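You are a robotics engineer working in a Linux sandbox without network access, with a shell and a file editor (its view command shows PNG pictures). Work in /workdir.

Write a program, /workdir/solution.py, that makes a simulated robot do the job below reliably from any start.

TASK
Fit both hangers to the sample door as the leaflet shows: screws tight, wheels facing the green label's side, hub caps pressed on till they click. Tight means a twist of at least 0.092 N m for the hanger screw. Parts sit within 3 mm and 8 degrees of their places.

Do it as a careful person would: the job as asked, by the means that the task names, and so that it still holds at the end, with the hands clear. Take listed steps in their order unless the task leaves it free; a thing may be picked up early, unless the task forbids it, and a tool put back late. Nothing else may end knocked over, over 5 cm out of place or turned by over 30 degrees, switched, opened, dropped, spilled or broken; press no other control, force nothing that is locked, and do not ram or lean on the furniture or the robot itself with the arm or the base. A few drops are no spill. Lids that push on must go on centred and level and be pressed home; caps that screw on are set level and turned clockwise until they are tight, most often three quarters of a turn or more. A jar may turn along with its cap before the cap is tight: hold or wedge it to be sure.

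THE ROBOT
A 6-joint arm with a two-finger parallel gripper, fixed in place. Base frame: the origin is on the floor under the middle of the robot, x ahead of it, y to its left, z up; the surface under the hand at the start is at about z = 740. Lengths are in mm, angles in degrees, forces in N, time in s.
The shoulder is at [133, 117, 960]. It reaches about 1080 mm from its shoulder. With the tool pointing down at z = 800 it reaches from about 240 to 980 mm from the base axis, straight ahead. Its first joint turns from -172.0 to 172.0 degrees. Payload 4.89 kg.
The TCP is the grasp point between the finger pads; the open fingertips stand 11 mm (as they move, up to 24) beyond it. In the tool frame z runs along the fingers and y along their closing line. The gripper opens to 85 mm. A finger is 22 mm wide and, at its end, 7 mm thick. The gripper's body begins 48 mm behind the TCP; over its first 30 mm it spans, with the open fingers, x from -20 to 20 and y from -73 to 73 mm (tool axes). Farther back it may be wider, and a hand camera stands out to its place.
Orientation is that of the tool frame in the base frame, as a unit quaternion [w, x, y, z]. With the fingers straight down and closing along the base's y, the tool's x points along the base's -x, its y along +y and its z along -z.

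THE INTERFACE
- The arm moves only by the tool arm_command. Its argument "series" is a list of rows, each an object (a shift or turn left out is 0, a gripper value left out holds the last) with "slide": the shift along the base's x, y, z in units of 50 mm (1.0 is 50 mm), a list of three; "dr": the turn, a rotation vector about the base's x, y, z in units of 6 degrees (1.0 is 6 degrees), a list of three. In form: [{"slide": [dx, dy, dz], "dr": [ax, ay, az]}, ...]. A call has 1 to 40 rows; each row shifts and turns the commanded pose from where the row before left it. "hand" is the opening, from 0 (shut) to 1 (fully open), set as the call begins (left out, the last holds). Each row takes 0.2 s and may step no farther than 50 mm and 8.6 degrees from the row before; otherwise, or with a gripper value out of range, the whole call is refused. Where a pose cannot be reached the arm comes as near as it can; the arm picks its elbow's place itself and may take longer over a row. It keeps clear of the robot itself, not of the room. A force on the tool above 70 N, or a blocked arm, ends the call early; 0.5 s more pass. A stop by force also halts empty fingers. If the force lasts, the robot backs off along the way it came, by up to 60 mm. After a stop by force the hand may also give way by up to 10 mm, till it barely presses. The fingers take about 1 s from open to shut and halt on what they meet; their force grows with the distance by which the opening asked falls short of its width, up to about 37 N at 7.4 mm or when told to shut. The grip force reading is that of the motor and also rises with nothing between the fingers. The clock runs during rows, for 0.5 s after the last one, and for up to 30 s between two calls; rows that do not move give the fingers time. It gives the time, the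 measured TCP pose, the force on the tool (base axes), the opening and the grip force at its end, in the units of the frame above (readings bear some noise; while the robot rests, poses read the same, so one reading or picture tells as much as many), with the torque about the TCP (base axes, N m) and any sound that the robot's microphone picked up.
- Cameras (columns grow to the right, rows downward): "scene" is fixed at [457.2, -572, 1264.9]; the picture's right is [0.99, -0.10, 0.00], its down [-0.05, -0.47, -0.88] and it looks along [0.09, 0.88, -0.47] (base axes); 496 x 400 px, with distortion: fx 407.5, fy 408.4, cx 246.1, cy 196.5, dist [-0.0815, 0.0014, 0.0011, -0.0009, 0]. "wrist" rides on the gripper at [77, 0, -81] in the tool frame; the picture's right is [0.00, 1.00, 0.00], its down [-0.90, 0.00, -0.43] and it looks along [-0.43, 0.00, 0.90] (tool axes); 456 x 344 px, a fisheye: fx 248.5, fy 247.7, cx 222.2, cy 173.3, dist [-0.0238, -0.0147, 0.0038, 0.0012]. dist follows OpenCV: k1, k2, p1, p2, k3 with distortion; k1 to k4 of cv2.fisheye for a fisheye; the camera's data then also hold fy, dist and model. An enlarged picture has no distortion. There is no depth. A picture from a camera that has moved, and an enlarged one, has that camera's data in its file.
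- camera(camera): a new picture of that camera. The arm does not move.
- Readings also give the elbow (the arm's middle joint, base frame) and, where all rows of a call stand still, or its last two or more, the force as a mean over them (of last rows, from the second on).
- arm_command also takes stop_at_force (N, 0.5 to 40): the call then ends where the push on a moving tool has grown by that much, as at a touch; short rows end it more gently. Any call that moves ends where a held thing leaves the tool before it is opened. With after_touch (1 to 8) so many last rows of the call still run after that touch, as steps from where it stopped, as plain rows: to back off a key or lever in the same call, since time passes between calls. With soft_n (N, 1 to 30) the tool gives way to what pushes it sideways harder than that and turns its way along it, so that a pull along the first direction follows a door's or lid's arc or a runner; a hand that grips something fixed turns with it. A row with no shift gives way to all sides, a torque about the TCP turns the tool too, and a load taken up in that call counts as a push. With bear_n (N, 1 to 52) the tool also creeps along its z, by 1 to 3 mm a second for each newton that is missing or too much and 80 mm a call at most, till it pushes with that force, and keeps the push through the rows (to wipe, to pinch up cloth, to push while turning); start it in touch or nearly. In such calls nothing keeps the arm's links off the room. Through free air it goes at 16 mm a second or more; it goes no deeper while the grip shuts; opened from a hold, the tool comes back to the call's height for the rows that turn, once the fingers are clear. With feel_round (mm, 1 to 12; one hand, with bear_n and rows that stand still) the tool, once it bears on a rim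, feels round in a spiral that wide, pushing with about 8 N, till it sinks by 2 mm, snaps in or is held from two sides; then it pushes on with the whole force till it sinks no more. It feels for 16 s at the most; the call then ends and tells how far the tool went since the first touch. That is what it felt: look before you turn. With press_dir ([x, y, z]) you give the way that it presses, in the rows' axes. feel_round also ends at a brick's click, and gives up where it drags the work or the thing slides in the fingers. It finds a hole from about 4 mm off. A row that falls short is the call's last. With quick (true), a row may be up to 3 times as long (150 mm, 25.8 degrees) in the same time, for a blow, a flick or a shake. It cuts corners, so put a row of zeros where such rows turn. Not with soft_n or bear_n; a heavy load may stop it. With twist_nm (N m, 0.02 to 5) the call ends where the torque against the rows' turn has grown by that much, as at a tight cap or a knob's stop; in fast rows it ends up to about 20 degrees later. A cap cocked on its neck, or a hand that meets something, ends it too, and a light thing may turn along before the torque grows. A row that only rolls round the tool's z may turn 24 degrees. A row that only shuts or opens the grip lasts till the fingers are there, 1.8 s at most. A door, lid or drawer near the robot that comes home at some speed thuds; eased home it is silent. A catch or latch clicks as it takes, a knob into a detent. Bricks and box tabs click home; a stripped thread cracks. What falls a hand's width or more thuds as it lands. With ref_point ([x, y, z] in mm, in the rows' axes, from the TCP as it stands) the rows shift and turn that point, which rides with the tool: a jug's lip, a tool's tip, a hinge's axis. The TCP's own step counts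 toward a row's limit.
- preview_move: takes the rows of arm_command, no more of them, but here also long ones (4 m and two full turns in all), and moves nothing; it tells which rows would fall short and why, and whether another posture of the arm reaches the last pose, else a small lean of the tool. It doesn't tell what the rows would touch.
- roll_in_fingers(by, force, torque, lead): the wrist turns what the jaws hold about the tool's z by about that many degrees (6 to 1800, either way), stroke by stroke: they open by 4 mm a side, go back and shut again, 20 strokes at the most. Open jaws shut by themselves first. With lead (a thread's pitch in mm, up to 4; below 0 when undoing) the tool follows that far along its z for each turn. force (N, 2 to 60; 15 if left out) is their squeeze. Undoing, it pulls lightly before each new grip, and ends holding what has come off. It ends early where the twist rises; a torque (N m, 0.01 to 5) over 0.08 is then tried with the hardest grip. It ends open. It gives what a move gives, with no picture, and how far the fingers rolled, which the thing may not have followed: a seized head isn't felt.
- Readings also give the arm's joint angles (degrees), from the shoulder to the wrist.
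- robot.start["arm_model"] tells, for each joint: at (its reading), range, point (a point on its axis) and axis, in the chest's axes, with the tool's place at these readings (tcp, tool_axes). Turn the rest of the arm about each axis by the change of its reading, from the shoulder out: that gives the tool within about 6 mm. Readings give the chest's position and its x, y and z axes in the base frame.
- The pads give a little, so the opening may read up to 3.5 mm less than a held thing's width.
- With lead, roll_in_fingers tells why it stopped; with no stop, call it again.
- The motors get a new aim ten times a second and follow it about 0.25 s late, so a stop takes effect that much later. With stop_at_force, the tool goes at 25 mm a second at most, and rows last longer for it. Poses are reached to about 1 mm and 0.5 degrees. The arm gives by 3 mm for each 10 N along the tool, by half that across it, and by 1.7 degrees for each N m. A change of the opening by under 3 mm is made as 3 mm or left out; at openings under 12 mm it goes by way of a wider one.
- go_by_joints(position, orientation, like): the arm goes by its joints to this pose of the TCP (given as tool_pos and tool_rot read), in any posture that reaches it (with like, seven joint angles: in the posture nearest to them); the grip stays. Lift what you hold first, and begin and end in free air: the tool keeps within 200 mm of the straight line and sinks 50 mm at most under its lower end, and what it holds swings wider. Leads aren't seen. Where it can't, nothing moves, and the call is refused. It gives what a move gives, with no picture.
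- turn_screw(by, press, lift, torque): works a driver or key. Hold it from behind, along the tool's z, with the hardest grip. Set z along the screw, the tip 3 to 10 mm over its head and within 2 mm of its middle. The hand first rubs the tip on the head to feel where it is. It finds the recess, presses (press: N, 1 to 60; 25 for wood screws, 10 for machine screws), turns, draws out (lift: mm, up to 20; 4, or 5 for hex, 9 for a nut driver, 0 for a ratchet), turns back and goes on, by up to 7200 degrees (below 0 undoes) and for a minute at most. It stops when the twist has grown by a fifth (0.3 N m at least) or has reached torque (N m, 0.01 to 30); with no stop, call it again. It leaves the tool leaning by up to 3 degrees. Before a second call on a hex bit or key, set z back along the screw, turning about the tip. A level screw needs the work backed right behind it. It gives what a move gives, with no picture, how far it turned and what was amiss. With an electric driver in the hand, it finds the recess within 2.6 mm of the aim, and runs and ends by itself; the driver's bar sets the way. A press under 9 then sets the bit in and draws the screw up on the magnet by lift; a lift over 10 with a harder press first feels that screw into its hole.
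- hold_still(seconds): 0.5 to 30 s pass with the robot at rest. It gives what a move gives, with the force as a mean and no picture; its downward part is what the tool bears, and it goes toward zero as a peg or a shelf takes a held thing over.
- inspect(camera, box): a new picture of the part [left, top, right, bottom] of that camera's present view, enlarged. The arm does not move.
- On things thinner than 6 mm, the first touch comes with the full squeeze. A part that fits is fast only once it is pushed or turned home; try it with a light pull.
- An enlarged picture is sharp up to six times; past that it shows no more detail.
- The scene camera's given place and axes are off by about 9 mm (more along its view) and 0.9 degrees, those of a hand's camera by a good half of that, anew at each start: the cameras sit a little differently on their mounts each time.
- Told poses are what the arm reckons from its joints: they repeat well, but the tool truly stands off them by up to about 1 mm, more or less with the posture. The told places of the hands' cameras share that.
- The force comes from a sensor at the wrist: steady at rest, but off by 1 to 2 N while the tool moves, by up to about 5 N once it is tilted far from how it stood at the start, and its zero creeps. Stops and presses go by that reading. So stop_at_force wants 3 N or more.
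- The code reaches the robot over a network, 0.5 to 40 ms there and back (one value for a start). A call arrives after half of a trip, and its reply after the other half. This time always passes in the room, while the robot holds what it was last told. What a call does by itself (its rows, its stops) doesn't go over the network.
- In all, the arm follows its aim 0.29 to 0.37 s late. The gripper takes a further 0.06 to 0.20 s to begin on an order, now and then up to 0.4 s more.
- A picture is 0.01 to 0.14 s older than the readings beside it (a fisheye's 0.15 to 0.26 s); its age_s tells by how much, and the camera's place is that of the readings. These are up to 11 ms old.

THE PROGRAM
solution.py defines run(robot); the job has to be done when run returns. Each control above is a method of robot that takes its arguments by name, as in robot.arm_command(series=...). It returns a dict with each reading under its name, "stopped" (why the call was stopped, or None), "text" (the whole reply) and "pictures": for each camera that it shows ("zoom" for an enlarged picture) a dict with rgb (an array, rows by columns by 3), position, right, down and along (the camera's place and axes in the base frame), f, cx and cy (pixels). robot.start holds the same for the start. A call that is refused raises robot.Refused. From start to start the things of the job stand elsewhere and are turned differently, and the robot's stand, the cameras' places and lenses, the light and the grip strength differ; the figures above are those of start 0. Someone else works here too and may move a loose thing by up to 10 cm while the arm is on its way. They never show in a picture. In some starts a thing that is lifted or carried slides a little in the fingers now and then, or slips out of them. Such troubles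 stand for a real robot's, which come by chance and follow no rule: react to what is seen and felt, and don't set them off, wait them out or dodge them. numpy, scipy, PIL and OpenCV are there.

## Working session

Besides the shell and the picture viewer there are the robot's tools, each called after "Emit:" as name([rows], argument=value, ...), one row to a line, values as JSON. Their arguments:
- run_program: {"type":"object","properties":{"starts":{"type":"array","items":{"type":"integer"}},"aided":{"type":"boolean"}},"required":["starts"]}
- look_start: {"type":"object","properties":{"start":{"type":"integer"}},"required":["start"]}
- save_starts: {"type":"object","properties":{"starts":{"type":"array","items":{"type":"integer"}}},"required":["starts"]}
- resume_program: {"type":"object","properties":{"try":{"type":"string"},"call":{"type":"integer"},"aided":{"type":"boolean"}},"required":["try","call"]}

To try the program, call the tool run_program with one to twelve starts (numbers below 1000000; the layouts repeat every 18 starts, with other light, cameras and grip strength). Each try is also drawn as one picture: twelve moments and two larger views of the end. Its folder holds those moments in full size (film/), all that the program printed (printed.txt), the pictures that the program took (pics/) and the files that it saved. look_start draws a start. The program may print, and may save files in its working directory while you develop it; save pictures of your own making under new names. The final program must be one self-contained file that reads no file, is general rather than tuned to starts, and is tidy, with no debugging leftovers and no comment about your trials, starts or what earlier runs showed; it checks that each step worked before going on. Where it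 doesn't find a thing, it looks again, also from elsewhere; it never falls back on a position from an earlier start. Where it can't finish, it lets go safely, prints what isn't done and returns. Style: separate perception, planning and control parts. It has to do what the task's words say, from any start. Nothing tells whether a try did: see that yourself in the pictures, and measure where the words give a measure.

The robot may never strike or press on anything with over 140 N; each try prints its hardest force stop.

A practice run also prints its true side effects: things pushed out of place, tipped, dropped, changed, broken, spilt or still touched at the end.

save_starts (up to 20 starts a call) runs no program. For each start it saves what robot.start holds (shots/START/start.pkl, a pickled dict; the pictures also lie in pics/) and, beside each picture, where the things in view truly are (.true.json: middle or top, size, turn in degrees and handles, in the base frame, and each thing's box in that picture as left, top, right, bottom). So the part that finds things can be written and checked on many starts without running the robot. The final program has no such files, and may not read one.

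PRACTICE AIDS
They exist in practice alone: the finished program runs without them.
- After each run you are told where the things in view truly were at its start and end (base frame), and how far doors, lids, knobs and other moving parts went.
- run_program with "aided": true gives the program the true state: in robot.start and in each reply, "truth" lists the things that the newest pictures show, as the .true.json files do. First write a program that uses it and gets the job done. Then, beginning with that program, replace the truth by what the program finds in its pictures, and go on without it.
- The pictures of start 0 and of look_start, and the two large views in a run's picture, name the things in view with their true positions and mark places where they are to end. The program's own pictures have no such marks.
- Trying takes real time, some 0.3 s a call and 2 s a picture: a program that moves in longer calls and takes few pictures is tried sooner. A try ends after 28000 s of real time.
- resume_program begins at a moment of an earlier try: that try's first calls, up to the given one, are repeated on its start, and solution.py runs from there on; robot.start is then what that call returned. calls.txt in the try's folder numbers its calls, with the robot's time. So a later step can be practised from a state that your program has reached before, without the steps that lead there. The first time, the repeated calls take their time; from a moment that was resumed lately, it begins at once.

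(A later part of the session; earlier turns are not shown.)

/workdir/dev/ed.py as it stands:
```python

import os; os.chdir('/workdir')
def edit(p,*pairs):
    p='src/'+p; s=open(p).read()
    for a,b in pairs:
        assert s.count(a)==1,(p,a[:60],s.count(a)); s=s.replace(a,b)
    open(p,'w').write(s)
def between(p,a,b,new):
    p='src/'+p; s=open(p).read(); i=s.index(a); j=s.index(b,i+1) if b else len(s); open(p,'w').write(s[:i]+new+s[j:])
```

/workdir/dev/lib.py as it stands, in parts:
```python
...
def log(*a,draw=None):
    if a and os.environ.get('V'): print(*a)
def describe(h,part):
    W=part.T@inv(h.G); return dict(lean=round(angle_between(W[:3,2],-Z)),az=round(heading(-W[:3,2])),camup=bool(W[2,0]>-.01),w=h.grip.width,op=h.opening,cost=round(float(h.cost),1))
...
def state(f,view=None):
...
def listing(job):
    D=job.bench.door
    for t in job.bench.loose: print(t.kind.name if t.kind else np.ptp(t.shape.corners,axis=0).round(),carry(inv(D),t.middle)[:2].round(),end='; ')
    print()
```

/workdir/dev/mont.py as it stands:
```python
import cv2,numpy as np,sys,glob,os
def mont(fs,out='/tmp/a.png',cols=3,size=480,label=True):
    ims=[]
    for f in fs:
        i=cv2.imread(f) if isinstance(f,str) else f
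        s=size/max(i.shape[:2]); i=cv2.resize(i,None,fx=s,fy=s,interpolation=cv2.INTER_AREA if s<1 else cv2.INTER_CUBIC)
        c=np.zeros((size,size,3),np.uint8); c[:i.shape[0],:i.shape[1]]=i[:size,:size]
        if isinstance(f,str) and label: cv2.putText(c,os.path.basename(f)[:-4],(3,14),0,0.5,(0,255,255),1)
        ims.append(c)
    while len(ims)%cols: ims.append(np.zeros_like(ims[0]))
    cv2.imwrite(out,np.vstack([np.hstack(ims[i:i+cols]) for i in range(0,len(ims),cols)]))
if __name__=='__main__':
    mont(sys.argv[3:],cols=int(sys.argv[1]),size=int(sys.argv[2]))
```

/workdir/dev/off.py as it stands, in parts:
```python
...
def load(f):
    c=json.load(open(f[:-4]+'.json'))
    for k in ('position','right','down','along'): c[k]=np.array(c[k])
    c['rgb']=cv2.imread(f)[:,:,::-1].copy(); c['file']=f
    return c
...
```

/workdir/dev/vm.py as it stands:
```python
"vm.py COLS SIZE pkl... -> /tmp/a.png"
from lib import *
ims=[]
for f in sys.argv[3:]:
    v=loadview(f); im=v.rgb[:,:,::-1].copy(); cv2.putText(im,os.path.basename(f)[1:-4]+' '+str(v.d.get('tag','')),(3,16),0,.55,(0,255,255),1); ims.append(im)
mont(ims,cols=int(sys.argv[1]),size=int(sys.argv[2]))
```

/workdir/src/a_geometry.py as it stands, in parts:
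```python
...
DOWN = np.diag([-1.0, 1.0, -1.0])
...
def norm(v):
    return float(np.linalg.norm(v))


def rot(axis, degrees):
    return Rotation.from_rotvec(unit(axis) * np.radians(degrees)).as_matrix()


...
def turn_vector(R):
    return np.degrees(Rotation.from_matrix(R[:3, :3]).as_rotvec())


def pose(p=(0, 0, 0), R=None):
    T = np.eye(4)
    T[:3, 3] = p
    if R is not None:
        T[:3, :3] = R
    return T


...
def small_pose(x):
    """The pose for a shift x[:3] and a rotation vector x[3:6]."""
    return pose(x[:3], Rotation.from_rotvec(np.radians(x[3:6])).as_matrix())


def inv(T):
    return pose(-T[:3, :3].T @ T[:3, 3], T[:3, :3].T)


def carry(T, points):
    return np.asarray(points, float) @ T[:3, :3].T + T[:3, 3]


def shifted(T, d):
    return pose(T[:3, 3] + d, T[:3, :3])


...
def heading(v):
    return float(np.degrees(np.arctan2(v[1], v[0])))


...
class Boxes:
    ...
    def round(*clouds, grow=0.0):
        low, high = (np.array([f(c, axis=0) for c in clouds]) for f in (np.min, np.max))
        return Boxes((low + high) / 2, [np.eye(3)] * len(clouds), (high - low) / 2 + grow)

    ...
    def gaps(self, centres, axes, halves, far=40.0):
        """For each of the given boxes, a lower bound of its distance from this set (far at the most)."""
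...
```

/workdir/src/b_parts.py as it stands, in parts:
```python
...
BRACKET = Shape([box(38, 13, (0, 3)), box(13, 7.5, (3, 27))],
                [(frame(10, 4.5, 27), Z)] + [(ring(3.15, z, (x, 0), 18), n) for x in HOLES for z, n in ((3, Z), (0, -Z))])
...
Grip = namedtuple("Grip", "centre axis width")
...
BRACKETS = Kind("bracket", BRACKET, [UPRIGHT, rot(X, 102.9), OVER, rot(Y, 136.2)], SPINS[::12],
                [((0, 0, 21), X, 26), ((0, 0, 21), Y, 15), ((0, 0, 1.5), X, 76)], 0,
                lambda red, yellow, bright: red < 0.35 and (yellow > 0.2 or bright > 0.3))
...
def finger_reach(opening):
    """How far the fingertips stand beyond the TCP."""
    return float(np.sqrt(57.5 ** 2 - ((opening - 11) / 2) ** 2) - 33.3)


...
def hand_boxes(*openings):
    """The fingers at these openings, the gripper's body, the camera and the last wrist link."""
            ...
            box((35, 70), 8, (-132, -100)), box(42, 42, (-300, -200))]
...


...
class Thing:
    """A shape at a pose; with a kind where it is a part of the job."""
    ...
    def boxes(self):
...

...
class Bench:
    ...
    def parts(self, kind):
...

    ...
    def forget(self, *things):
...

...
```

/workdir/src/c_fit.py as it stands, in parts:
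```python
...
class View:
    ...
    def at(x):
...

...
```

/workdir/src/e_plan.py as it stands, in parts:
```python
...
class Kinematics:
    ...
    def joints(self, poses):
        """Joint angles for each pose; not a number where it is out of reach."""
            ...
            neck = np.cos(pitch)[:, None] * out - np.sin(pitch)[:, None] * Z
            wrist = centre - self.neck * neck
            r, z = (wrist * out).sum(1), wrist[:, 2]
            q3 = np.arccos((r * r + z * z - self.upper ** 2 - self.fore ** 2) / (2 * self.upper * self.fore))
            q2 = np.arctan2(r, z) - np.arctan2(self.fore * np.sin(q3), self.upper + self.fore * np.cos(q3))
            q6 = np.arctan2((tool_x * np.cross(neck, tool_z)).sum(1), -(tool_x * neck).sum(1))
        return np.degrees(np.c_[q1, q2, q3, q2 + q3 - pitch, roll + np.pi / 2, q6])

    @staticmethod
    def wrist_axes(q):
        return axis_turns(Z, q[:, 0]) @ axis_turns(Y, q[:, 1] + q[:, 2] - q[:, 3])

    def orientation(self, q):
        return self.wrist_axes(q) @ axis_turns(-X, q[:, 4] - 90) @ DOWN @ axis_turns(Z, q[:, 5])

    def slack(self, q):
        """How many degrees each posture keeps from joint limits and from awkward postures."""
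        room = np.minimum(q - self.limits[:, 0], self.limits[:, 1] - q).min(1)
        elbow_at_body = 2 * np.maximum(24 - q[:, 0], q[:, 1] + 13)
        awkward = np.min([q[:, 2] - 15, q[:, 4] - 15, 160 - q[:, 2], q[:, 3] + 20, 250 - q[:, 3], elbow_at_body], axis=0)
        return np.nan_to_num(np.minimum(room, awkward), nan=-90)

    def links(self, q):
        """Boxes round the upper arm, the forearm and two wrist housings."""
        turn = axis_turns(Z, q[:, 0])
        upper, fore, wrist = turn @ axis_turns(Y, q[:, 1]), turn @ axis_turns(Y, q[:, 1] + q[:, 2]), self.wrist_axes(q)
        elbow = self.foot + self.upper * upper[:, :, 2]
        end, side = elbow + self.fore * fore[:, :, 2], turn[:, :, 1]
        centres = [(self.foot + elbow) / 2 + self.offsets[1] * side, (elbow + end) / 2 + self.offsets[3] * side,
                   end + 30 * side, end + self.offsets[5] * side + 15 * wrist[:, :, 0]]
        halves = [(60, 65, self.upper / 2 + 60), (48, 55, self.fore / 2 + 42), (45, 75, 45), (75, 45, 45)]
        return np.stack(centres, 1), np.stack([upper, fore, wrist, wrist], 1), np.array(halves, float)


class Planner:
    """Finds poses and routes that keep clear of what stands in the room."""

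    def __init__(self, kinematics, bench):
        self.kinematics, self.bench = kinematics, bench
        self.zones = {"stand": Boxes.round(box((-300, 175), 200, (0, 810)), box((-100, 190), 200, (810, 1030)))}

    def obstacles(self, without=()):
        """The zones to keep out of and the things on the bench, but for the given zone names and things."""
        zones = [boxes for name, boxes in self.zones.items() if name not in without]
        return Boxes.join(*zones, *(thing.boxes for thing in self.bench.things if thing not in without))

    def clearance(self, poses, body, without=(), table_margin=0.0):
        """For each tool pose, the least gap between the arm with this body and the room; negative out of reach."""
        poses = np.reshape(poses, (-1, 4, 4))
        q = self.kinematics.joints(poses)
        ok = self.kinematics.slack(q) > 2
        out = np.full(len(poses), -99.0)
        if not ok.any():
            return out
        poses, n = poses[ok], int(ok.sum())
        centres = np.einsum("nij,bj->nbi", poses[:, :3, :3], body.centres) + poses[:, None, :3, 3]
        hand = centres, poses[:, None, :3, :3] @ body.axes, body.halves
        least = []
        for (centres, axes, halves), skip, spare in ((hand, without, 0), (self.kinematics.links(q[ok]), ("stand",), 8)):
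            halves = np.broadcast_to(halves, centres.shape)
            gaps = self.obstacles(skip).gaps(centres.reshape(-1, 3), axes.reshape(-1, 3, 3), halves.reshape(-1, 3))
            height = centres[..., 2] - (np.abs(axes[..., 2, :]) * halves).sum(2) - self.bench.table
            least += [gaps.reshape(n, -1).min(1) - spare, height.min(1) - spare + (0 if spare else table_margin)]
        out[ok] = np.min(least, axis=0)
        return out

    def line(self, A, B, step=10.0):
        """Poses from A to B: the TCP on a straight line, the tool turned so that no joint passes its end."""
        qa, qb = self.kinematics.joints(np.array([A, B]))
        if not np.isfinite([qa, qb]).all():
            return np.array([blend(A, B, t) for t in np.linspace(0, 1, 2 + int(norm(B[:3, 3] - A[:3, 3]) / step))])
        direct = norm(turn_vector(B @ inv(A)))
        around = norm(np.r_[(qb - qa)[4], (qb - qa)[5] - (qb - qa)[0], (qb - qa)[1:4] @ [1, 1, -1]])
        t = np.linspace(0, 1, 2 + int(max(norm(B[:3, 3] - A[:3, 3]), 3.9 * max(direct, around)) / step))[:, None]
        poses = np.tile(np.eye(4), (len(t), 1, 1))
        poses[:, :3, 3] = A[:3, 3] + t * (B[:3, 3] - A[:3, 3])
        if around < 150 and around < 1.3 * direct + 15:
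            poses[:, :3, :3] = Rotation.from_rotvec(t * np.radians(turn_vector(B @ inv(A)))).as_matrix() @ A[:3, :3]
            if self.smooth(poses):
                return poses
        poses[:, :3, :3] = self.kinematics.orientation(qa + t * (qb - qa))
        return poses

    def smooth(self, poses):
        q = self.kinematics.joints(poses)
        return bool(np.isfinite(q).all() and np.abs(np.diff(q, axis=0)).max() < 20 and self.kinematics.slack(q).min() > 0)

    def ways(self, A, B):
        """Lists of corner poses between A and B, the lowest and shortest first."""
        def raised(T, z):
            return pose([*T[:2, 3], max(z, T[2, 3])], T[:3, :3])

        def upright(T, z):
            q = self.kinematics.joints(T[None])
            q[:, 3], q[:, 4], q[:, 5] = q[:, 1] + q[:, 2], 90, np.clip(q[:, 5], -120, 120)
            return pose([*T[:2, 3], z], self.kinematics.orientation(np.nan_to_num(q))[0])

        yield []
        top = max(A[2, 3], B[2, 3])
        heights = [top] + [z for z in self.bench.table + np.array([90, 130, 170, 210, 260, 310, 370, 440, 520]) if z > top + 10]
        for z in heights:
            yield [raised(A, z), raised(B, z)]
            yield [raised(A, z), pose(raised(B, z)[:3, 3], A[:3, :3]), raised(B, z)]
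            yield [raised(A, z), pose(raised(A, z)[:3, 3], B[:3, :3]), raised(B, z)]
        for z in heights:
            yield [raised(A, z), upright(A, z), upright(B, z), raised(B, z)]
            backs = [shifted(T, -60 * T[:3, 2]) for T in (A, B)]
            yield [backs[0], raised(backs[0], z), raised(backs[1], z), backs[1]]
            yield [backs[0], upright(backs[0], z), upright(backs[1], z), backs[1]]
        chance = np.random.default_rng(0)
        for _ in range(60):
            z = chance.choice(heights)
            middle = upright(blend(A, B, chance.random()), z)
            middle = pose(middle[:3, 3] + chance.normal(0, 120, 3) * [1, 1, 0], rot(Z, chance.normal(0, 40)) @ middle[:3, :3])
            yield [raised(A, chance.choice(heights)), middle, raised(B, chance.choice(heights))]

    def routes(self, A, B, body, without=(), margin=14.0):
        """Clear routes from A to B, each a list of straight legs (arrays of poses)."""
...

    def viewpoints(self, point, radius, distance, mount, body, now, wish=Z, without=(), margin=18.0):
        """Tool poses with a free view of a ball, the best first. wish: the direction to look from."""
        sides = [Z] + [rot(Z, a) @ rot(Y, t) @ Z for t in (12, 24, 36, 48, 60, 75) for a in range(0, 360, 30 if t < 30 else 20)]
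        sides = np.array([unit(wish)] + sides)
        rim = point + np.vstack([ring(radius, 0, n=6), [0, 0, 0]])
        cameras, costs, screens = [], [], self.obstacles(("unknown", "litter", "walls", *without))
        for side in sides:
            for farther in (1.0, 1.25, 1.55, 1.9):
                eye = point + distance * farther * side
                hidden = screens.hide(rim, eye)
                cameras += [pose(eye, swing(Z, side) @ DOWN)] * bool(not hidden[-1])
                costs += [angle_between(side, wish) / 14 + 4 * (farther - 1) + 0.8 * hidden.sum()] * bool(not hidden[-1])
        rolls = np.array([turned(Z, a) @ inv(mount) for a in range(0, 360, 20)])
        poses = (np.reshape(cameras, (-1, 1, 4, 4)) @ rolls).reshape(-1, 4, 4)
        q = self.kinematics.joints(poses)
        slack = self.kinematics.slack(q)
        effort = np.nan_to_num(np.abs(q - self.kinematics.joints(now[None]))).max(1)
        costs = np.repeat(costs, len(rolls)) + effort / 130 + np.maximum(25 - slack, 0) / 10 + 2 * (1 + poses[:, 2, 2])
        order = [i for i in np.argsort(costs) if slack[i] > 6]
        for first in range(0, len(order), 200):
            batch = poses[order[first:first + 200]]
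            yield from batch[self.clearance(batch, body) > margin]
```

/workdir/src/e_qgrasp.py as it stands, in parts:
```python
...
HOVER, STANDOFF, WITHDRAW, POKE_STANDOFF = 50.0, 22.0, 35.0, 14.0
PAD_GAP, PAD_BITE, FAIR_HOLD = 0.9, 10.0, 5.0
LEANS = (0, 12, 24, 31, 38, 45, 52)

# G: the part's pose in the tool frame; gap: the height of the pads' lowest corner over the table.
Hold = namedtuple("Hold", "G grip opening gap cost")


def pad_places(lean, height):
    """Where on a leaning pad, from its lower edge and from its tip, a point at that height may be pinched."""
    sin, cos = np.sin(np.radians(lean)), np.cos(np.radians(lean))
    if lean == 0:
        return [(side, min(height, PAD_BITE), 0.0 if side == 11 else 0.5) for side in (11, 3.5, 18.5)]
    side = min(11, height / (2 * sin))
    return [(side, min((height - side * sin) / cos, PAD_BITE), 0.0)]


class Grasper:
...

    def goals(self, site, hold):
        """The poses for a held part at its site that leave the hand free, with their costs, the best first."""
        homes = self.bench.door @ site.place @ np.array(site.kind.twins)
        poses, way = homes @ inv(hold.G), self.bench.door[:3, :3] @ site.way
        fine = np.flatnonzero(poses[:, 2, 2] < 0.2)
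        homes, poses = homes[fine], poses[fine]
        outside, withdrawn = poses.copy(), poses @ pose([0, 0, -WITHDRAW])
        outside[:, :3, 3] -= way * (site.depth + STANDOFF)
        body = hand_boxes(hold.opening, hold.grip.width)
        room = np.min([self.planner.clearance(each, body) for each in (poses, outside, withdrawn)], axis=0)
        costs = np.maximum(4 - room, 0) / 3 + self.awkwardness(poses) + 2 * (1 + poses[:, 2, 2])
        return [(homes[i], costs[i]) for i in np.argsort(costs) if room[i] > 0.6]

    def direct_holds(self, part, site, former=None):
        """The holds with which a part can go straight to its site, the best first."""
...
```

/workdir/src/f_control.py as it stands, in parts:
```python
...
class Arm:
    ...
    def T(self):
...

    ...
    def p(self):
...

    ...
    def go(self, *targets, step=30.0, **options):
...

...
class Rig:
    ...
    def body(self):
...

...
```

```bash
cd /workdir/dev; cat > t3.py <<'E'
from lib import *
for f,v,name in (('6/s0147','6/v0168','right bracket'),('5/s0096','5/v0126','left bracket'),('9/s0106','9/v0133','left bracket')):
    job=state(f'../runs/044_start{f}.pkl',f'../runs/044_start{v}.pkl'); g=job.fitter.grasper; b=job.bench; P=job.rig.planner; rig=job.rig
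    site=[s for s in job.sites if s.name==name][0]
    part=min(b.parts(site.kind),key=lambda t:norm((t.middle-rig.arm.p)[:2]))
    h=g.direct_holds(part,site)[0]; print(f,describe(h,part),h.G[:3,3]); b.forget(part)
    rig.held=Thing(BRACKET,h.G,BRACKETS); body=rig.body(); A=rig.arm.T
    print('q',P.kinematics.joints(A[None]).round(),'clear',P.clearance([A],body))
    for nm,t in list(b.placed.items())+[(str(i),t) for i,t in enumerate(b.loose)]:
        B=body.at(A); gp=t.boxes.gaps(B.centres,B.axes,B.halves)
        if gp.min()<15: print('  ',nm,gp.min().round(2),gp.argmin())
    for home,c in g.goals(site,h):
        for rise in (45,0):
            B=shifted(home@inv(h.G),[0,0,site.depth+STANDOFF+rise])
            print(c,P.kinematics.joints(B[None]).round(),P.clearance([B],body),len(list(itertools.islice(P.routes(A,B,body),3))))
E
python t3.py
```

```text
6/s0147 {'lean': 0, 'az': -180, 'camup': True, 'w': 26, 'op': 38.0, 'cost': 0.4} [ 0.    0.   34.71]
q [[43. 70. 27. 96. 90. -3.]] clear [14.54]
2.220446049250313e-16 [[ 11.  21.  94. 115.  90.  11.]] [32.] 0
2.220446049250313e-16 [[ 11.  24.  97. 121.  90.  11.]] [22.] 0
1.1918888271723918 [[  11.   21.   94.  115.   90. -169.]] [32.] 0
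1.1918888271723918 [[  11.   24.   97.  121.   90. -169.]] [22.] 0
5/s0096 {'lean': 31, 'az': -116, 'camup': True, 'w': 26, 'op': 38.0, 'cost': 4.3} [-10.82   0.    31.71]
q [[-33.  76.  18.  89.  59.  82.]] clear [14.63]
0.5031733786992383 [[ -18.   38.   80.  147.  103. -157.]] [32.] 0
0.5031733786992383 [[ -18.   42.   82.  152.  103. -157.]] [22.] 0
9/s0106 {'lean': 0, 'az': -180, 'camup': True, 'w': 15, 'op': 27.0, 'cost': 1.5} [ 0.    0.   35.17]
q [[ 33.  56.  54. 110.  90.  37.]] clear [4.34]
   door 4.34 13
-4.440892098500626e-16 [[ 26.  50.  47.  96.  90. -64.]] [32.] 0
-4.440892098500626e-16 [[ 26.  51.  51. 102.  90. -64.]] [22.] 0
-4.440892098500626e-16 [[ 26.  50.  47.  96.  90. 116.]] [32.] 0
-4.440892098500626e-16 [[ 26.  51.  51. 102.  90. 116.]] [22.] 0
```

```bash
cd /workdir; grep -v truth-est runs/044_start1/log.txt | awk -F'[][]' '$2>=640 && $2<=700' | cut -c1-200 | head -40; echo; grep -v truth-est runs/044_start6/log.txt | awk -F'[][]' '$2>=745 && $2<=775' | cut -c1-200|head -20; grep -h -i -A3 '"name": "\(hub \)\?cap\|"name": ".*post' shots/6/*/*.true.json 2>/dev/null | head -0; ls shots/6 shots/6/pics
```

```text
[643] in hand [0.73 0.73 0.73] 0 [([ 0.1, -0. ], -0.0), ([-0.1,  0.1], 0.2), ([-0.1,  0.2], 0.1)]
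[643] driver in hand [  1.7   -0.67 204.21] [-0.    0.14  0.11] [  0.73 302.13]
[646]    ! turn_screw the twist has grown ['heard: click']
[646] driven 21.4 the twist has grown ['heard: click'] [ -2.02  -1.54 -21.42] [ 0.34 -0.23  1.6 ]
[648] twist 0.38 1 [0.05, 0.11, 0.12]
[654] in hand [0.73 0.73 0.73] 0 [([0., 0.], 0.0), ([ 0., -0.], -0.0), ([0.1, 0. ], -0.0)]
[654] driver in hand [  1.61  -0.66 204.27] [ 0.01 -0.04 -0.12] [  0.73 295.53]
[658]    ! turn_screw the twist has grown ['heard: click']
[658] driven 21.5 the twist has grown ['heard: click'] [ -2.36   0.57 -21.48] [-0.23 -0.46  1.03]
[660] twist 0.36 1 [0.0, -0.08, 0.12]
[666] in hand [0.76 0.76 0.76] 0 [([ 0.1, -0. ], 0.0), ([-0. ,  0.1], 0.2), ([-0. ,  0.2], 0.2)]
[666] driver in hand [  2.1   -0.83 204.39] [ 0.05  0.15 -0.04] [  0.76 295.76]
[667] block [-0.27  0.77  0.  ] [  0.7  393.18]
[671] driver down (0, 0) 5 59.7 [-0.59  0.25 -1.97]
[673] driver down (0, 0) 8 59.6 [-0.09 -0.35 -2.57]
[678] driver down (1, 0) 5 5.6 [-1.67  0.53 -1.98]
[680] ==== install left post
[689] lie post [(265, 0.67), (-2, 0.3), (2, 0.3), (95, 0.54)]
[689] holds post [ 27. -44. -87.] 0 [] staging None
[690] SETBACK the hand cannot get at a post None ['heard: click']
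[690] ==== install left post
[699] lie post [(218, 0.58), (6, 0.31), (-10, 0.28), (32, 0.37)]
[699] holds post [173. 232. -87.] 10 {'lean': 45, 'az': 98, 'camup': True, 'w': 19, 'op': 31.0, 'cost': 0.6} staging None

[747] touch (0, 0) 4 short -1.22 [ 1.22 -0.03  0.57] [0.16 0.2  0.22] [-1.79  0.97  1.08]
[753] check right wheel 0.66 short 2.22 [-2.02  0.07  0.06] [ 0.01 -0.66  0.22]
[753] ==== install left cap
[762] lie cap [(108, 0.79), (20, 0.45), (47, 0.63)]
[762] holds cap [-32. -27. -96.] 0 [] staging None
[763] SETBACK the hand cannot get at a cap None []
[763] ==== install left cap
[772] lie cap [(136, 0.79), (12, 0.37), (76, 0.69)]
[772] holds cap [-306.  113.  -96.] 71 {'lean': 38, 'az': 178, 'camup': True, 'w': 16, 'op': 28.0, 'cost': 3.0} staging None
shots/6:
pics
start.pkl

shots/6/pics:
000_scene.json
000_scene.png
000_scene.true.json
000_wrist.json
000_wrist.png
000_wrist.true.json
```

```bash
cd /workdir/dev; cat > t4.py <<'E'
from lib import *
C=pickle.load(open('cal18.pkl','rb'))
for s in range(18):
    D=C[s][1]; T={}
    for f in glob.glob(f'../shots/{s}/pics/*.true.json'):
        j=json.load(open(f)); j=j if isinstance(j,list) else j.get('things',j)
        for t in j:
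            if 'centre' in t: T[(t['name'],tuple(np.round(t['centre'])))]=t
    out=[(n.split()[-1],carry(inv(D),c)[:2].round().astype(int).tolist()) for n,c in T if n.split()[-1] in('cap','post','wheel','screw','bracket')]
    print(s,len(out),[(n,p) for n,p in out if abs(p[1])<80 and abs(p[0])<220 or p[1]<0])
E
python t4.py
```

```text
0 10 [('post', [258, -112]), ('wheel', [191, -83]), ('cap', [-108, -158])]
1 12 [('post', [27, -44]), ('screw', [-287, -110]), ('cap', [19, 42]), ('cap', [-29, 63])]
2 10 [('post', [209, -85]), ('bracket', [304, -35]), ('post', [-55, 76]), ('cap', [-178, 72])]
3 12 [('bracket', [145, -97]), ('wheel', [245, -1])]
4 10 [('post', [210, -78]), ('post', [304, -51])]
5 12 [('bracket', [122, -121]), ('wheel', [-180, -70]), ('bracket', [17, -103]), ('screw', [-217, 22]), ('cap', [97, 78])]
6 9 [('bracket', [196, -76]), ('post', [32, -59])]
7 9 [('post', [192, 58]), ('bracket', [328, -25])]
8 8 [('wheel', [3, 65]), ('post', [199, 53]), ('cap', [71, 45])]
9 11 [('bracket', [197, 60]), ('wheel', [49, 38]), ('cap', [-209, -49])]
10 11 [('post', [222, -36]), ('wheel', [44, 62]), ('cap', [-49, 54])]
11 11 [('bracket', [326, -66]), ('wheel', [149, -134]), ('cap', [12, -128])]
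12 7 [('post', [219, 26]), ('bracket', [307, -39]), ('post', [25, 66])]
13 7 [('post', [9, 54]), ('wheel', [256, -72])]
14 8 [('bracket', [315, -12]), ('wheel', [-9, -80]), ('cap', [-82, 47])]
15 11 [('bracket', [389, -56]), ('post', [285, -55]), ('cap', [61, 53])]
16 12 [('wheel', [239, -55]), ('screw', [-53, 75])]
17 9 [('bracket', [269, -136]), ('wheel', [228, -31]), ('post', [54, -104])]
```

```bash
cd /workdir/dev; cat > p1.py <<'E'
from ed import *
edit('e_plan.py',
('''    def clearance(self, poses, body, without=(), table_margin=0.0):''','''    def slack(self, poses):
        return self.kinematics.slack(self.kinematics.joints(np.reshape(poses, (-1, 4, 4))))

    def clearance(self, poses, body, without=(), table_margin=0.0, least_slack=2.0):'''),
('''ok = self.kinematics.slack(q) > 2
''','''ok = self.kinematics.slack(q) > least_slack
'''),
('''            if self.smooth(poses):
                return poses''','''            if self.smooth(poses) and self.slack(poses).min() > 2:
                return poses'''),
('''np.abs(np.diff(q, axis=0)).max() < 20 and self.kinematics.slack(q).min() > 0)''','''np.abs(np.diff(q, axis=0)).max() < 20)'''))
between('e_plan.py','''        chance = np.random.default_rng(0)
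        for _ in range(60):''','''    def viewpoints(''','''
    @staticmethod
    def search(A, B, clear):
        """Lists of corner poses between A and B, found by growing a random tree from each end."""
        chance, trees = np.random.default_rng(0), ([[A]], [[B]])
        for i in range(400):
            mine, other = trees[i % 2], trees[1 - i % 2]
            branch = mine[chance.integers(len(mine))]
            step = small_pose(chance.choice([20, 50, 120]) * chance.normal([0, 0, 0.6, 0, 0, 0], [1, 1, 0.7, 0.1, 0.1, 0.3]))
            T = pose(branch[-1][:3, 3] + step[:3, 3], step[:3, :3] @ branch[-1][:3, :3])
            if not clear(branch[-1], T):
                continue
            mine.append(branch + [T])
            for rest in sorted(other, key=lambda tip: norm((tip[-1] - T)[:2, 3]) - 2 * tip[-1][2, 3] + 60 * chance.normal())[:2]:
                if clear(T, rest[-1]):
                    stops, corners = (branch + [T] + rest[::-1])[::1 - 2 * (i % 2)], [A]
                    for here, ahead in zip(stops[1:], stops[2:]):
                        corners += [here] * (not clear(corners[-1], ahead))
                    yield corners[1:]

    def routes(self, A, B, body, without=()):
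        """Clear routes from A to B, each a list of straight legs (arrays of poses).

        They may come as near to things as their ends are, close to those ends."""
        least_slack = min(2.0, self.slack(A)[0] - 1)
        ends = self.clearance([A, B], body, without, 0, least_slack)
        if ends[1] < 0:
            return
        for margin, ways in ((14, self.ways), (14, None), (6, self.ways), (6, None)):
            def clear(start, end):
                leg = self.line(start, end)
                away = np.linalg.norm(leg[:, None, :3, 3] - np.array([A, B])[:, :3, 3], axis=2)
                wanted = np.minimum(margin, (ends + margin / 100 * np.maximum(away - 30, 0)).min(1)) - 0.6
                return self.smooth(leg) and (self.clearance(leg, body, without, 0, least_slack) >= wanted).all()

            for corners in ways(A, B) if ways else self.search(A, B, clear):
                stops = [A] + [T for before, T in zip([A] + corners, corners + [B]) if not np.allclose(before, T, atol=1e-3)]
                if all(clear(*pair) for pair in zip(stops, stops[1:])):
                    yield [self.line(*pair) for pair in zip(stops, stops[1:])]

''')
E
python p1.py; cat >> t3.py <<'E'
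            import time; t=time.time(); r=next(P.routes(A,B,body),None); print('   ',round(time.time()-t,1),r and [carry(inv(b.door),l[-1][:3,3]).round().tolist() for l in r])
E
python t3.py
```

```text
6/s0147 {'lean': 0, 'az': -180, 'camup': True, 'w': 26, 'op': 38.0, 'cost': 0.4} [ 0.    0.   34.71]
q [[43. 70. 27. 96. 90. -3.]] clear [14.54]
2.220446049250313e-16 [[ 11.  21.  94. 115.  90.  11.]] [32.] 3
    0.1 [[279.0, 107.0, 28.0], [-115.0, -0.0, 105.0]]
2.220446049250313e-16 [[ 11.  24.  97. 121.  90.  11.]] [22.] 3
    0.2 [[274.0, 141.0, 54.0], [-115.0, -0.0, 60.0]]
1.1918888271723918 [[  11.   21.   94.  115.   90. -169.]] [32.] 3
    0.1 [[279.0, 107.0, 28.0], [-115.0, -0.0, 105.0]]
1.1918888271723918 [[  11.   24.   97.  121.   90. -169.]] [22.] 3
    0.2 [[274.0, 141.0, 54.0], [-115.0, -0.0, 60.0]]
5/s0096 {'lean': 31, 'az': -116, 'camup': True, 'w': 26, 'op': 38.0, 'cost': 4.3} [-10.82   0.    31.71]
q [[-33.  76.  18.  89.  59.  82.]] clear [14.63]
0.5031733786992383 [[ -18.   38.   80.  147.  103. -157.]] [32.] 3
    0.1 [[124.0, -51.0, 88.0], [115.0, 7.0, 103.0]]
0.5031733786992383 [[ -18.   42.   82.  152.  103. -157.]] [22.] 3
    0.1 [[243.0, 11.0, 103.0], [115.0, 7.0, 58.0]]
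9/s0106 {'lean': 0, 'az': -180, 'camup': True, 'w': 15, 'op': 27.0, 'cost': 1.5} [ 0.    0.   35.17]
q [[ 33.  56.  54. 110.  90.  37.]] clear [4.34]
   door 4.34 13
-4.440892098500626e-16 [[ 26.  50.  47.  96.  90. -64.]] [32.] 3
    0.1 [[131.0, 147.0, 29.0], [115.0, 0.0, 105.0]]
-4.440892098500626e-16 [[ 26.  51.  51. 102.  90. -64.]] [22.] 3
    0.1 [[149.0, 171.0, 19.0], [102.0, -27.0, 77.0], [115.0, 0.0, 60.0]]
-4.440892098500626e-16 [[ 26.  50.  47.  96.  90. 116.]] [32.] 3
    0.1 [[131.0, 147.0, 29.0], [115.0, 0.0, 105.0]]
-4.440892098500626e-16 [[ 26.  51.  51. 102.  90. 116.]] [22.] 3
    0.2 [[149.0, 171.0, 19.0], [-53.0, -106.0, 182.0], [115.0, 0.0, 60.0]]
```

```bash
cd /workdir/dev; cat > p2.py <<'E'
from ed import *
between('e_qgrasp.py','def pad_places(','    def goals(','''def pad_places(lean, height, anywhere):
    """Where on a leaning pad, from its lower edge and from its tip, a point at that height may be pinched; with costs."""
    sin, cos = np.sin(np.radians(lean)), np.cos(np.radians(lean))
    sides = [min(11, height / (2 * sin)) if lean else 11] + [3.5, 18.5] * (anywhere or not lean)
    places = [(side, min((height - side * sin) / cos, PAD_BITE), 0.5 * (i > 0)) for i, side in enumerate(sides)]
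    return [place for place in places if place[1] > 1.5]


def true_grips(part):
    """The grips of a part's kind that have a level closing line as it lies, with their costs."""
    grips = {}
    for (rank, grip), twin, sign in itertools.product(enumerate(part.kind.grips), part.kind.twins, (1, -1)):
        grip = Grip(carry(twin, grip.centre), sign * twin[:3, :3] @ grip.axis, grip.width)
        if abs(part.T[2, :3] @ grip.axis) < 0.05:
            grips.setdefault((rank, *grip.axis.round(2)), (grip, 1.5 * rank))
    return list(grips.values())


def rough_grips(part):
    """Grips from all sides, good only for lifting a part out of a tight place, with their costs."""
    points, grips = carry(part.T, part.shape.points), []
    height = part.bottom + min(7.0, 0.7 * np.ptp(points[:, 2]))
    for yaw in range(0, 360, 10):
        across, axis = rot(Z, yaw).T[:2]
        span = (points[np.abs((points - part.middle) @ across) < 12] - part.middle) @ axis
        centre, width = [*(part.middle + axis * (span.min() + span.max()) / 2)[:2], height], 2 * np.ceil(np.ptp(span) / 2)
        grips.append((Grip(carry(inv(part.T), centre), axis @ part.T[:3, :3], width), width / 20))
    return grips


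class Grasper:
    """Chooses holds that are free both where a part lies and where it is to go."""

    def __init__(self, planner):
        self.planner, self.bench = planner, planner.bench

    def awkwardness(self, poses):
        return np.maximum(20 - self.planner.slack(poses), 0) / 12

    def tool_poses(self, part, rough):
        """Tool poses for all ways to pinch a part: pose, grip, gap and cost."""
        leans, best_lean = (ROUGH_LEANS, 0) if rough else (LEANS, part.kind.lean)
        for (grip, cost), lean, camera_low in itertools.product(rough_grips(part) if rough else true_grips(part), leans, (False, True)):
            centre, axis = carry(part.T, grip.centre), part.T[:3, :3] @ grip.axis
            R = rot(Z, heading(axis) - 90) @ rot(Y, lean) @ DOWN @ rot(Z, 180 * camera_low)
            height = centre[2] - self.bench.table
            for side, depth, extra in pad_places(lean, height - PAD_GAP, rough) if lean or not camera_low else ():
                on_pad = np.array([(side - 11) * (-1 if camera_low else 1), 0, finger_reach(grip.width) - depth])
                gap = height - side * np.sin(np.radians(lean)) - depth * np.cos(np.radians(lean))
                yield pose(centre - R @ on_pad, R), grip, gap, cost + abs(lean - best_lean) / 12 + 2.0 * camera_low + extra

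    def holds(self, part, former=None, rough=False):
        """The holds that the hand can reach where the part lies, the best first."""
        options, holds = list(self.tool_poses(part, rough)), []
        for width, spare in itertools.product({option[1].width for option in options}, (12, 7)):
            chosen = [option for option in options if option[1].width == width]
            poses, opening = np.array([option[0] for option in chosen]), float(np.clip(width + spare, 15, 85))
            body, without = hand_boxes(opening, width), ("litter", part, former)
            room = np.min([self.planner.clearance(pose([0, 0, z]) @ poses, body, without, 6) for z in (0, HOVER / 2, HOVER)], axis=0)
            costs = np.maximum(5 - room, 0) / 2 + self.awkwardness(poses) + 1.2 * (spare < 10)
            holds += [Hold(inv(W) @ part.T, grip, opening, gap, cost + more, rough)
                      for (W, grip, gap, cost), more, free in zip(chosen, costs, room) if free > 1]
        return sorted(holds, key=lambda hold: hold.cost)

''')
edit('e_qgrasp.py',
('LEANS = (0, 12, 24, 31, 38, 45, 52)','LEANS, ROUGH_LEANS = (0, 12, 24, 31, 38, 45, 52), (0, 6, 12, 18, 25, 33, 42)'),
('"G grip opening gap cost")','"G grip opening gap cost rough")'),
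('def goals(self, site, hold):','def goals(self, site, hold, least_room=0.6):'),
('if room[i] > 0.6]','if room[i] > least_room]'))
E
python p2.py; cat > t5.py <<'E'
from lib import *
import time
for f,name,at in (('1/s0680','left post',(27,-44)),('6/s0753','left cap',(-32,-27))):
    job=state(f'../runs/044_start{f}.pkl'); g=job.fitter.grasper; b=job.bench; P=job.rig.planner
    site=[s for s in job.sites if s.name==name][0]; listing(job)
    part=min(b.parts(site.kind),key=lambda t:norm(t.middle-carry(b.door,[*at,-90])))
    print(turn_vector(inv(b.door)@part.T))
    t=time.time(); H=g.holds(part,rough=True); print(len(H),time.time()-t,[describe(h,part) for h in H[:2]])
E
python t5.py
```

```text
post [172. 232.]; wheel [146. 134.]; wheel [-78.  88.]; cap [-29.  63.]; cap [19. 42.]; [ 45. 111.  30.] [-270.   65.]; [40. 44. 30.] [-471.   50.]; post [ 27. -43.]; [ 20. 123.  24.] [-471.  -78.]; 
[  0.     0.   138.58]
30 0.7481334209442139 [{'lean': 6, 'az': 0, 'camup': True, 'w': np.float64(44.0), 'op': 56.0, 'cost': 2.9}, {'lean': 6, 'az': -10, 'camup': True, 'w': np.float64(38.0), 'op': 50.0, 'cost': 2.9}]
[119.  45.  30.] [-273.   66.]; cap [-32. -27.]; cap [-306.  113.]; [40. 44. 30.] [-470.   49.]; [ 23. 125.  28.] [-470.  -77.]; 
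[ 0.    0.   -0.99]
4 0.8477272987365723 [{'lean': 12, 'az': 0, 'camup': True, 'w': np.float64(16.0), 'op': 28.0, 'cost': 2.3}, {'lean': 12, 'az': 0, 'camup': True, 'w': np.float64(16.0), 'op': 23.0, 'cost': 3.5}]
```

```bash
cd /workdir; for d in runs/043_* runs/044_*; do grep -H -B3 -A1 -E "  ! (arm|hold)" $d/log.txt | grep -v truth-est | grep -E -B1 -A1 "  ! (arm|hold)" | grep -v "snap'\]$" | grep -E "  ! " | cut -c6-190; done; grep -H -E "slipped|slid" runs/04[34]_*/log.txt | cut -c6-120; sed -n 500,508p runs/044_start1/calls.txt | cut -c1-200
```

```text
044_start1/log.txt:[254]    ! arm_command stopped in row 28: the held thing left the tool; the commanded pose is now the measured one []
044_start1/log.txt:[507]    ! arm_command stopped in row 22: the held thing left the tool; the commanded pose is now the measured one []
044_start3/log.txt:[505]    ! arm_command stopped in row 5: the held thing left the tool; the commanded pose is now the measured one []
044_start3/log.txt:[536]    ! arm_command stopped in row 8: the held thing left the tool; the commanded pose is now the measured one []
044_start3/log.txt:[620]    ! arm_command stopped in row 17: the held thing left the tool; the commanded pose is now the measured one []
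044_start8/log.txt:[347]    ! arm_command stopped in row 14: the held thing left the tool; the commanded pose is now the measured one []
044_start8/log.txt:[622]    ! arm_command stopped in row 9: the held thing left the tool; the commanded pose is now the measured one []
044_start1/log.txt:[420] SETBACK a screw slid in the fingers None []
044_start3/log.txt:[537] SETBACK a post slipped None ['heard: click']
044_start5/log.txt:[455] SETBACK a screw slid in the fingers None []
500 706.8 s hold_still
501 707.6 s arm_command
502 709.0 s arm_command
503 711.3 s arm_command
504 712.3 s hold_still
505 712.3 s inspect
506 712.8 s preview_move
507 717.5 s arm_command
508 719.5 s hold_stillgrep: runs/043_start0/log.txt: No such file or directory
grep: runs/043_start1/log.txt: No such file or directory
grep: runs/043_start3/log.txt: No such file or directory
grep: runs/043_start5/log.txt: No such file or directory
```

```bash
cd /workdir/dev; cat > t6.py <<'E'
from lib import *
import re
for s,c in ((1,254),(1,507),(3,505),(3,536),(3,620),(8,347),(8,622)):
    d=f'../runs/044_start{s}'; L=open(d+'/calls.txt').read().split('\n')
    t={int(l.split()[0]):float(l.split()[1]) for l in L if l[:1].isdigit()}
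    log_=open(d+'/log.txt').read().split('\n'); i=[k for k,l in enumerate(log_) if l.startswith(f'[{c}]    !')][0]
    g=[l for l in log_[:i] if 'gripped' in l][-1]; gc=int(g[1:g.index(']')])
    h=[l for l in log_[:i] if ' holds ' in l][-1]; inst=[l for l in log_[:i] if '====' in l][-1]
    after=[l for l in log_[i:] if ' holds ' in l][0]
    print(s,inst[-28:],'since grip',round(t[c]-t[gc],1),'calls',c-gc,h.split('holds')[1][:28],'->',after.split('holds')[1][:28])
E
python t6.py; grep -v truth-est ../runs/044_start8/log.txt | awk -F'[][]' '$2>=610 && $2<=900' | grep -v -E "identify|scan|examined" | cut -c1-170 | head -50
```

```text
1 ll left bracket's left screw since grip 9.6 calls 5  screw [-67. 208. -98.] 4 {' ->  screw [-187.  100.  -98.] 0
1  right bracket's right screw since grip 8.5 calls 5  screw [-287. -110.  -98.] 0 ->  screw [-365.   29.  -98.] 8
3 [477] ==== install left post since grip 5.6 calls 5  post [135. 154. -87.] 10 {' ->  post [296.  53. -87.] 8 {'l
3 [507] ==== install left post since grip 2.3 calls 1  post [296.  53. -87.] 8 {'l ->  post [295.  52. -87.] 8 {'l
3 590] ==== install right post since grip 8.2 calls 5  post [130. 149. -87.] 6 {'l ->  post [102.  94. -87.] 6 {'l
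8 l left bracket's right screw since grip 7.1 calls 5  screw [-96. 128. -98.] 2 {' ->  screw [-52.  79. -98.] 2 {'
8 [589] ==== install left post since grip 6.0 calls 5  post [199.  52. -87.] 8 {'l ->  post [237. 127. -87.] 0 [] 
[615] table -0.19 rise 1.42
[617] gripped 18.9 [ 0.19  0.38 -0.11]
[620] in hand [0.68 0.68 0.68] 0 [([-0.3, -0. ], -0.0), ([-0.3, -0.1], -0.3), ([-0.3, -0.1], -0.3)]
[622]    ! arm_command stopped in row 9: the held thing left the tool; the commanded pose is now the measured one []
[622] SETBACK a move was cut short stopped in row 9: the held thing left the tool; the commanded pose is now the measured one ['heard: click']
[624] ==== install left post
[634] lie post [(284, 0.67), (-37, 0.23), (-46, 0.22), (72, 0.46)]
[634] holds post [237. 127. -87.] 0 [] staging ({'lean': 45, 'az': -150, 'camup': True, 'w': 19, 'op': 31.0, 'cost': 1.1}, [475.15, 536.36, 740.32], 0.0)
[640] last look [-0.13 -0.03  0.  ] -0.0 [  0.57 213.61]
[651] table 0.11 rise 1.42
[653] gripped 18.9 [ 0.57  0.03 -0.23]
[656] in hand [0.68 0.68 0.68] 0 [([-0.2, -0. ], 0.0), ([-0.1, -0.2], 0.6), ([-0.1, -0.3], 0.6)]
[675] lie post [(298, 0.68), (-58, 0.19), (-39, 0.22), (57, 0.42)]
[675] holds post [185. 146. -87.] 8 {'lean': 45, 'az': -150, 'camup': True, 'w': 19, 'op': 31.0, 'cost': 1.8} staging None
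[680] last look [-0.29  0.03  0.  ] -0.1 [  0.63 273.06]
[684] table -0.19 rise 1.42
[686] gripped 18.9 [ 0.28  0.26 -0.54]
[689] in hand [0.68 0.68 0.68] 0 [([ 0.4, -0. ], -0.0), ([ 0.3, -0.1], -0.2), ([0.3, 0.4], -0.2)]
[699] in hand [0.53 0.64 0.7 ] 2 [([ 0.3, -0. ], -0.0), ([ 0.4, -0.7], -2.5), ([-0. ,  1.2], -3.0)]
[699] host [-0.09 -0.23 -0.14] [  0.81 712.68] q [38.6, 32.7, 0.0, 100.2, 171.0, 116.3, 29.2]
[702] touch (0, 0) 4 short 0.08 [0.75 0.06 0.08] [ 0.4  -0.1  -0.25] [-2.19 -0.3  -1.35]
[708] check left post 0.56 short 0.68 [-0.05  0.14  0.67] [ 0.04 -0.17 -0.06]
[708] ==== install right post
[898] SETBACK no post is to be seen None []
[898] ==== install right post
```

```bash
cd /workdir; grep -E "examined.*post|holds post|lie post|SETBACK|====.*post" runs/044_start8/log.txt | cut -c1-130 | head -40;  awk -F'[][]' '$2>=708 && $2<=2100' runs/044_start8/log.txt | grep -E "identify.*'post': 0.[34]" | cut -c1-150 | head -12
```

```text
[69] examined [509. 597. 740.] [('post', [508., 597.])]
[72] examined [585. 560. 740.] [('post', [583., 560.])]
[165] SETBACK the fingers missed a bracket None []
[347] SETBACK a move was cut short stopped in row 14: the held thing left the tool; the commanded pose is now the measured one []
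[589] ==== install left post
[598] lie post [(295, 0.7), (-25, 0.25), (-13, 0.28), (78, 0.49)]
[598] holds post [199.  52. -87.] 8 {'lean': 45, 'az': -171, 'camup': True, 'w': 19, 'op': 31.0, 'cost': 0.7} staging None
[622] SETBACK a move was cut short stopped in row 9: the held thing left the tool; the commanded pose is now the measured one ['he
[624] ==== install left post
[634] lie post [(284, 0.67), (-37, 0.23), (-46, 0.22), (72, 0.46)]
[634] holds post [237. 127. -87.] 0 [] staging ({'lean': 45, 'az': -150, 'camup': True, 'w': 19, 'op': 31.0, 'cost': 1.1}, [475.15
[675] lie post [(298, 0.68), (-58, 0.19), (-39, 0.22), (57, 0.42)]
[675] holds post [185. 146. -87.] 8 {'lean': 45, 'az': -150, 'camup': True, 'w': 19, 'op': 31.0, 'cost': 1.8} staging None
[708] ==== install right post
[898] SETBACK no post is to be seen None []
[898] ==== install right post
[1111] SETBACK no post is to be seen None []
[1111] ==== install right post
[1304] SETBACK no post is to be seen None []
[1304] ==== install right post
[1504] SETBACK no post is to be seen None []
[1504] ==== install right post
[1722] SETBACK no post is to be seen None []
[1722] ==== install right post
[1917] SETBACK no post is to be seen None []
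[1917] ==== install right post
[2008] examined [563. 536. 740.] [('post', [567., 524.])]
[2017] lie post [(189, 0.55), (-48, 0.21), (-24, 0.26), (69, 0.44)]
[2017] holds post [159.  65. -87.] 0 [] staging None
[2033] examined [514. 507. 740.] [('post', [514., 505.])]
[2042] lie post [(306, 0.69), (-54, 0.2), (-57, 0.19), (71, 0.44)]
[2042] holds post [144. 121. -87.] 10 {'lean': 45, 'az': -97, 'camup': True, 'w': 19, 'op': 31.0, 'cost': 0.6} staging None
[781] identify [ 586. -115.] [21. 35.] False {'screw': 0.12, 'post': 0.38}
[800] identify [571. 533.] [20. 15.] True {'screw': 0.25, 'post': 0.35, 'wheel': 0.23}
[800] identify [571. 533.] [20. 15.] False {'screw': 0.16, 'post': 0.49, 'wheel': 0.33}
[932] identify [ 713. -109.] [10. 63.] False {'bracket': 0.0, 'screw': -0.03, 'post': 0.32, 'wheel': 0.29}
[1015] identify [ 712. -113.] [14. 61.] False {'bracket': 0.0, 'screw': -0.03, 'post': 0.31, 'wheel': 0.14}
[1138] identify [ 713. -109.] [10. 63.] False {'bracket': 0.0, 'screw': -0.05, 'post': 0.3, 'wheel': 0.31}
[1177] identify [ 586. -115.] [35. 21.] False {'screw': 0.11, 'post': 0.37}
[1216] identify [ 714. -112.] [13. 63.] False {'bracket': 0.0, 'screw': -0.01, 'post': 0.34, 'wheel': 0.12}
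[1260] identify [ 712. -110.] [15. 62.] True {'bracket': 0.0, 'screw': 0.12, 'post': 0.31, 'wheel': 0.07}
[1260] identify [ 712. -110.] [15. 62.] False {'bracket': 0.0, 'screw': 0.01, 'post': 0.34, 'wheel': 0.28}
[1331] identify [ 713. -110.] [10. 62.] False {'bracket': 0.0, 'screw': -0.04, 'post': 0.33, 'wheel': 0.31}
[1373] identify [ 587. -115.] [21. 36.] False {'screw': 0.12, 'post': 0.37}
```

```bash
cd /workdir/dev; python vm.py 4 400 ../runs/044_start8/v0800.pkl ../runs/044_start8/v2008.pkl ../runs/044_start8/v2017.pkl ../runs/044_start8/v0634.pkl; awk -F'[][]' '$2>=708 && $2<=760' ../runs/044_start8/log.txt | grep scan | head -8; ls ../runs/044_start8/v07[0-3]*
```

```text
[712] scan [-95.  25. -94.] 328 1441
[716] scan [-235.  -95.  -94.] 171 1113
[721] scan [205. -35. -94.] 316 942
[725] scan [ -15. -155.  -94.] 5 626
[729] scan [-355. -355.  -94.] 68 621
[733] scan [-175. -195.  -94.] 1 553
[733] scan [-475.   65.  -94.] 23 552
[737] scan [-475.    5.  -94.] 136 529
../runs/044_start8/v0708.pkl
../runs/044_start8/v0712.pkl
../runs/044_start8/v0716.pkl
../runs/044_start8/v0720.pkl
../runs/044_start8/v0721.pkl
../runs/044_start8/v0725.pkl
../runs/044_start8/v0729.pkl
../runs/044_start8/v0733.pkl
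../runs/044_start8/v0737.pkl
```

View /tmp/a.png

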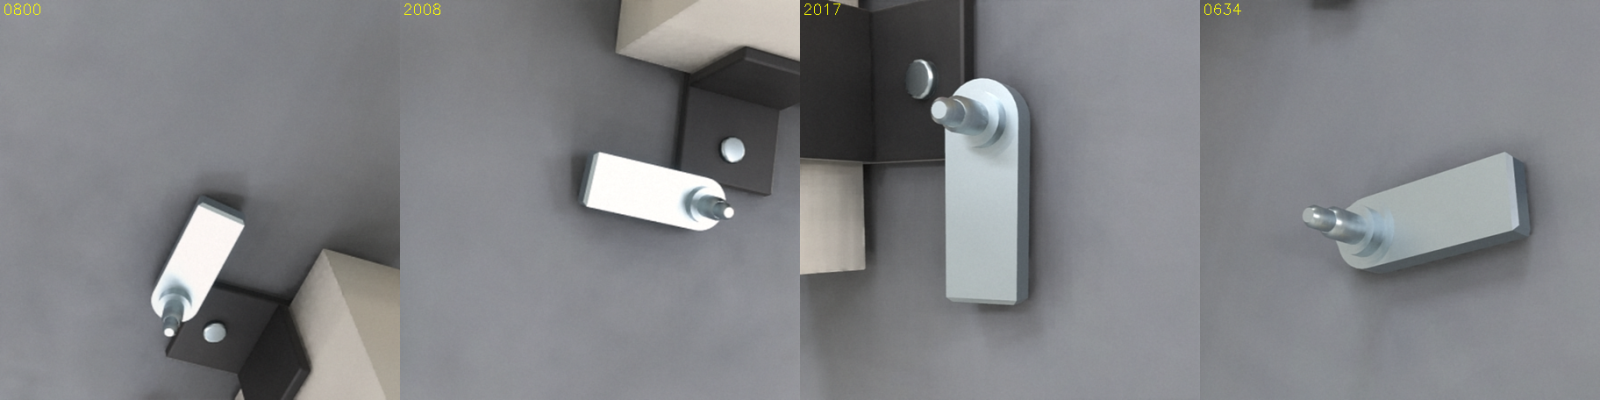

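```bash
cd /workdir; cat runs/044_*/log.txt | grep " check " | python -c "
import sys,re,numpy as np,collections
D=collections.defaultdict(list)
for l in sys.stdin:
    m=re.search(r'check .*?(\w+) ([\d.]+) short ([-\d.]+)',l); D[m[1]].append((float(m[2]),float(m[3])))
for k,v in D.items():
    v=np.array(v); print(k,len(v),'score',np.percentile(v[:,0],[0,10,50,100]).round(2),'short',np.percentile(v[:,1],[0,10,50,90,100]).round(2))
"; cat runs/044_*/log.txt | grep -E " touch .* 3 short" | wc -l; grep -E "touch|on rim|SETBACK" runs/044_start9/log.txt | awk -F'[][]' '$2>=150 && $2<=310' | cut -c1-150
```

```text
bracket 20 score [0.73 0.76 0.8  0.87] short [-0.88 -0.41  0.33  1.31  1.52]
screw 37 score [0.63 0.66 0.71 0.74] short [-0.85 -0.35 -0.02  0.3   0.57]
post 15 score [0.36 0.45 0.61 0.64] short [-0.06  0.12  0.47  5.24  8.64]
wheel 12 score [0.56 0.56 0.62 0.66] short [1.37 1.68 2.2  2.61 2.69]
cap 11 score [0.74 0.76 0.77 0.8 ] short [0.23 0.61 1.2  1.42 1.59]
90
[181] touch (0, 0) 3 short 2.92 [ 0.51 -0.15  2.92] [ 0.02 -0.   -0.04] [ 0.26 -0.37  0.04]
[182] on rim [ 1.01 -0.02  3.  ] [-0.06  0.01 -0.06] [  0.79 355.41]
[187] touch (0, 0) 3 short 3.2 [-0.09 -0.19  3.2 ] [-0.09  0.   -0.07] [ 0.34 -0.35  0.23]
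[188] on rim [ 0.19 -0.46  3.  ] [-0.11  0.01 -0.07] [  0.79 353.99]
[193] touch (1, 0) 3 short 3.0 [ 0.15 -0.19  3.  ] [-0.09  0.   -0.08] [0.72 0.02 0.08]
[194] on rim [ 0.42 -0.27  3.  ] [-0.11  0.02 -0.02] [  0.8 354. ]
[210] touch (-1, 0) 3 short 2.9 [ 0.28 -0.1   2.9 ] [-0.09  0.   -0.03] [0.28 0.18 0.41]
[211] on rim [-0.07 -0.07  3.  ] [-0.1   0.01  0.05] [  0.78 352.57]
[218] touch (0, 1) 3 short 3.1 [0.14 0.04 3.1 ] [-0.09 -0.    0.04] [0.3  0.02 0.51]
[219] on rim [ 0.14 -0.39  3.  ] [-0.1   0.01  0.1 ] [  0.79 353.09]
[229] touch (0, -1) 3 short 3.2 [-0.05  0.02  3.2 ] [ 0.02 -0.    0.09] [ 0.59 -0.2   0.18]
[230] on rim [0.11 0.34 3.  ] [-0.    0.01 -0.05] [  0.78 353.08]
[234] touch (2, 0) 3 short 2.8 [ 0.12 -0.26  2.8 ] [-0.09 -0.   -0.05] [0.29 0.16 0.07]
[235] on rim [ 0.54 -0.27  3.  ] [-0.11  0.01 -0.04] [  0.8  354.88]
[243] touch (-2, 0) 3 short 3.0 [0.05 0.2  3.  ] [ 0.02 -0.   -0.05] [ 0.16 -0.12  0.4 ]
[244] on rim [-0.61  0.16  3.  ] [-0.    0.02 -0.04] [  0.78 353.49]
[246] SETBACK the left bracket does not go in None []
[294] touch (0, 0) 3 short 3.1 [0.11 0.16 3.1 ] [-0.06 -0.34  0.22] [ 0.24 -0.08  0.16]
[295] on rim [0.58 0.21 3.  ] [-0.05 -0.24 -0.11] [  0.81 359.67]
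[299] touch (0, 0) 3 short 3.2 [-0.07 -0.36  3.2 ] [ 0.17  0.23 -0.02] [ 0.75 -0.15  0.34]
[300] on rim [ 0.22 -0.43  3.  ] [0.1  0.18 0.18] [  0.8  357.26]
[309] touch (1, 0) 3 short -0.2 [ 0.08  0.3  -0.2 ] [-0.06 -0.23 -0.2 ] [ 0.46 -0.15  0.19]
```

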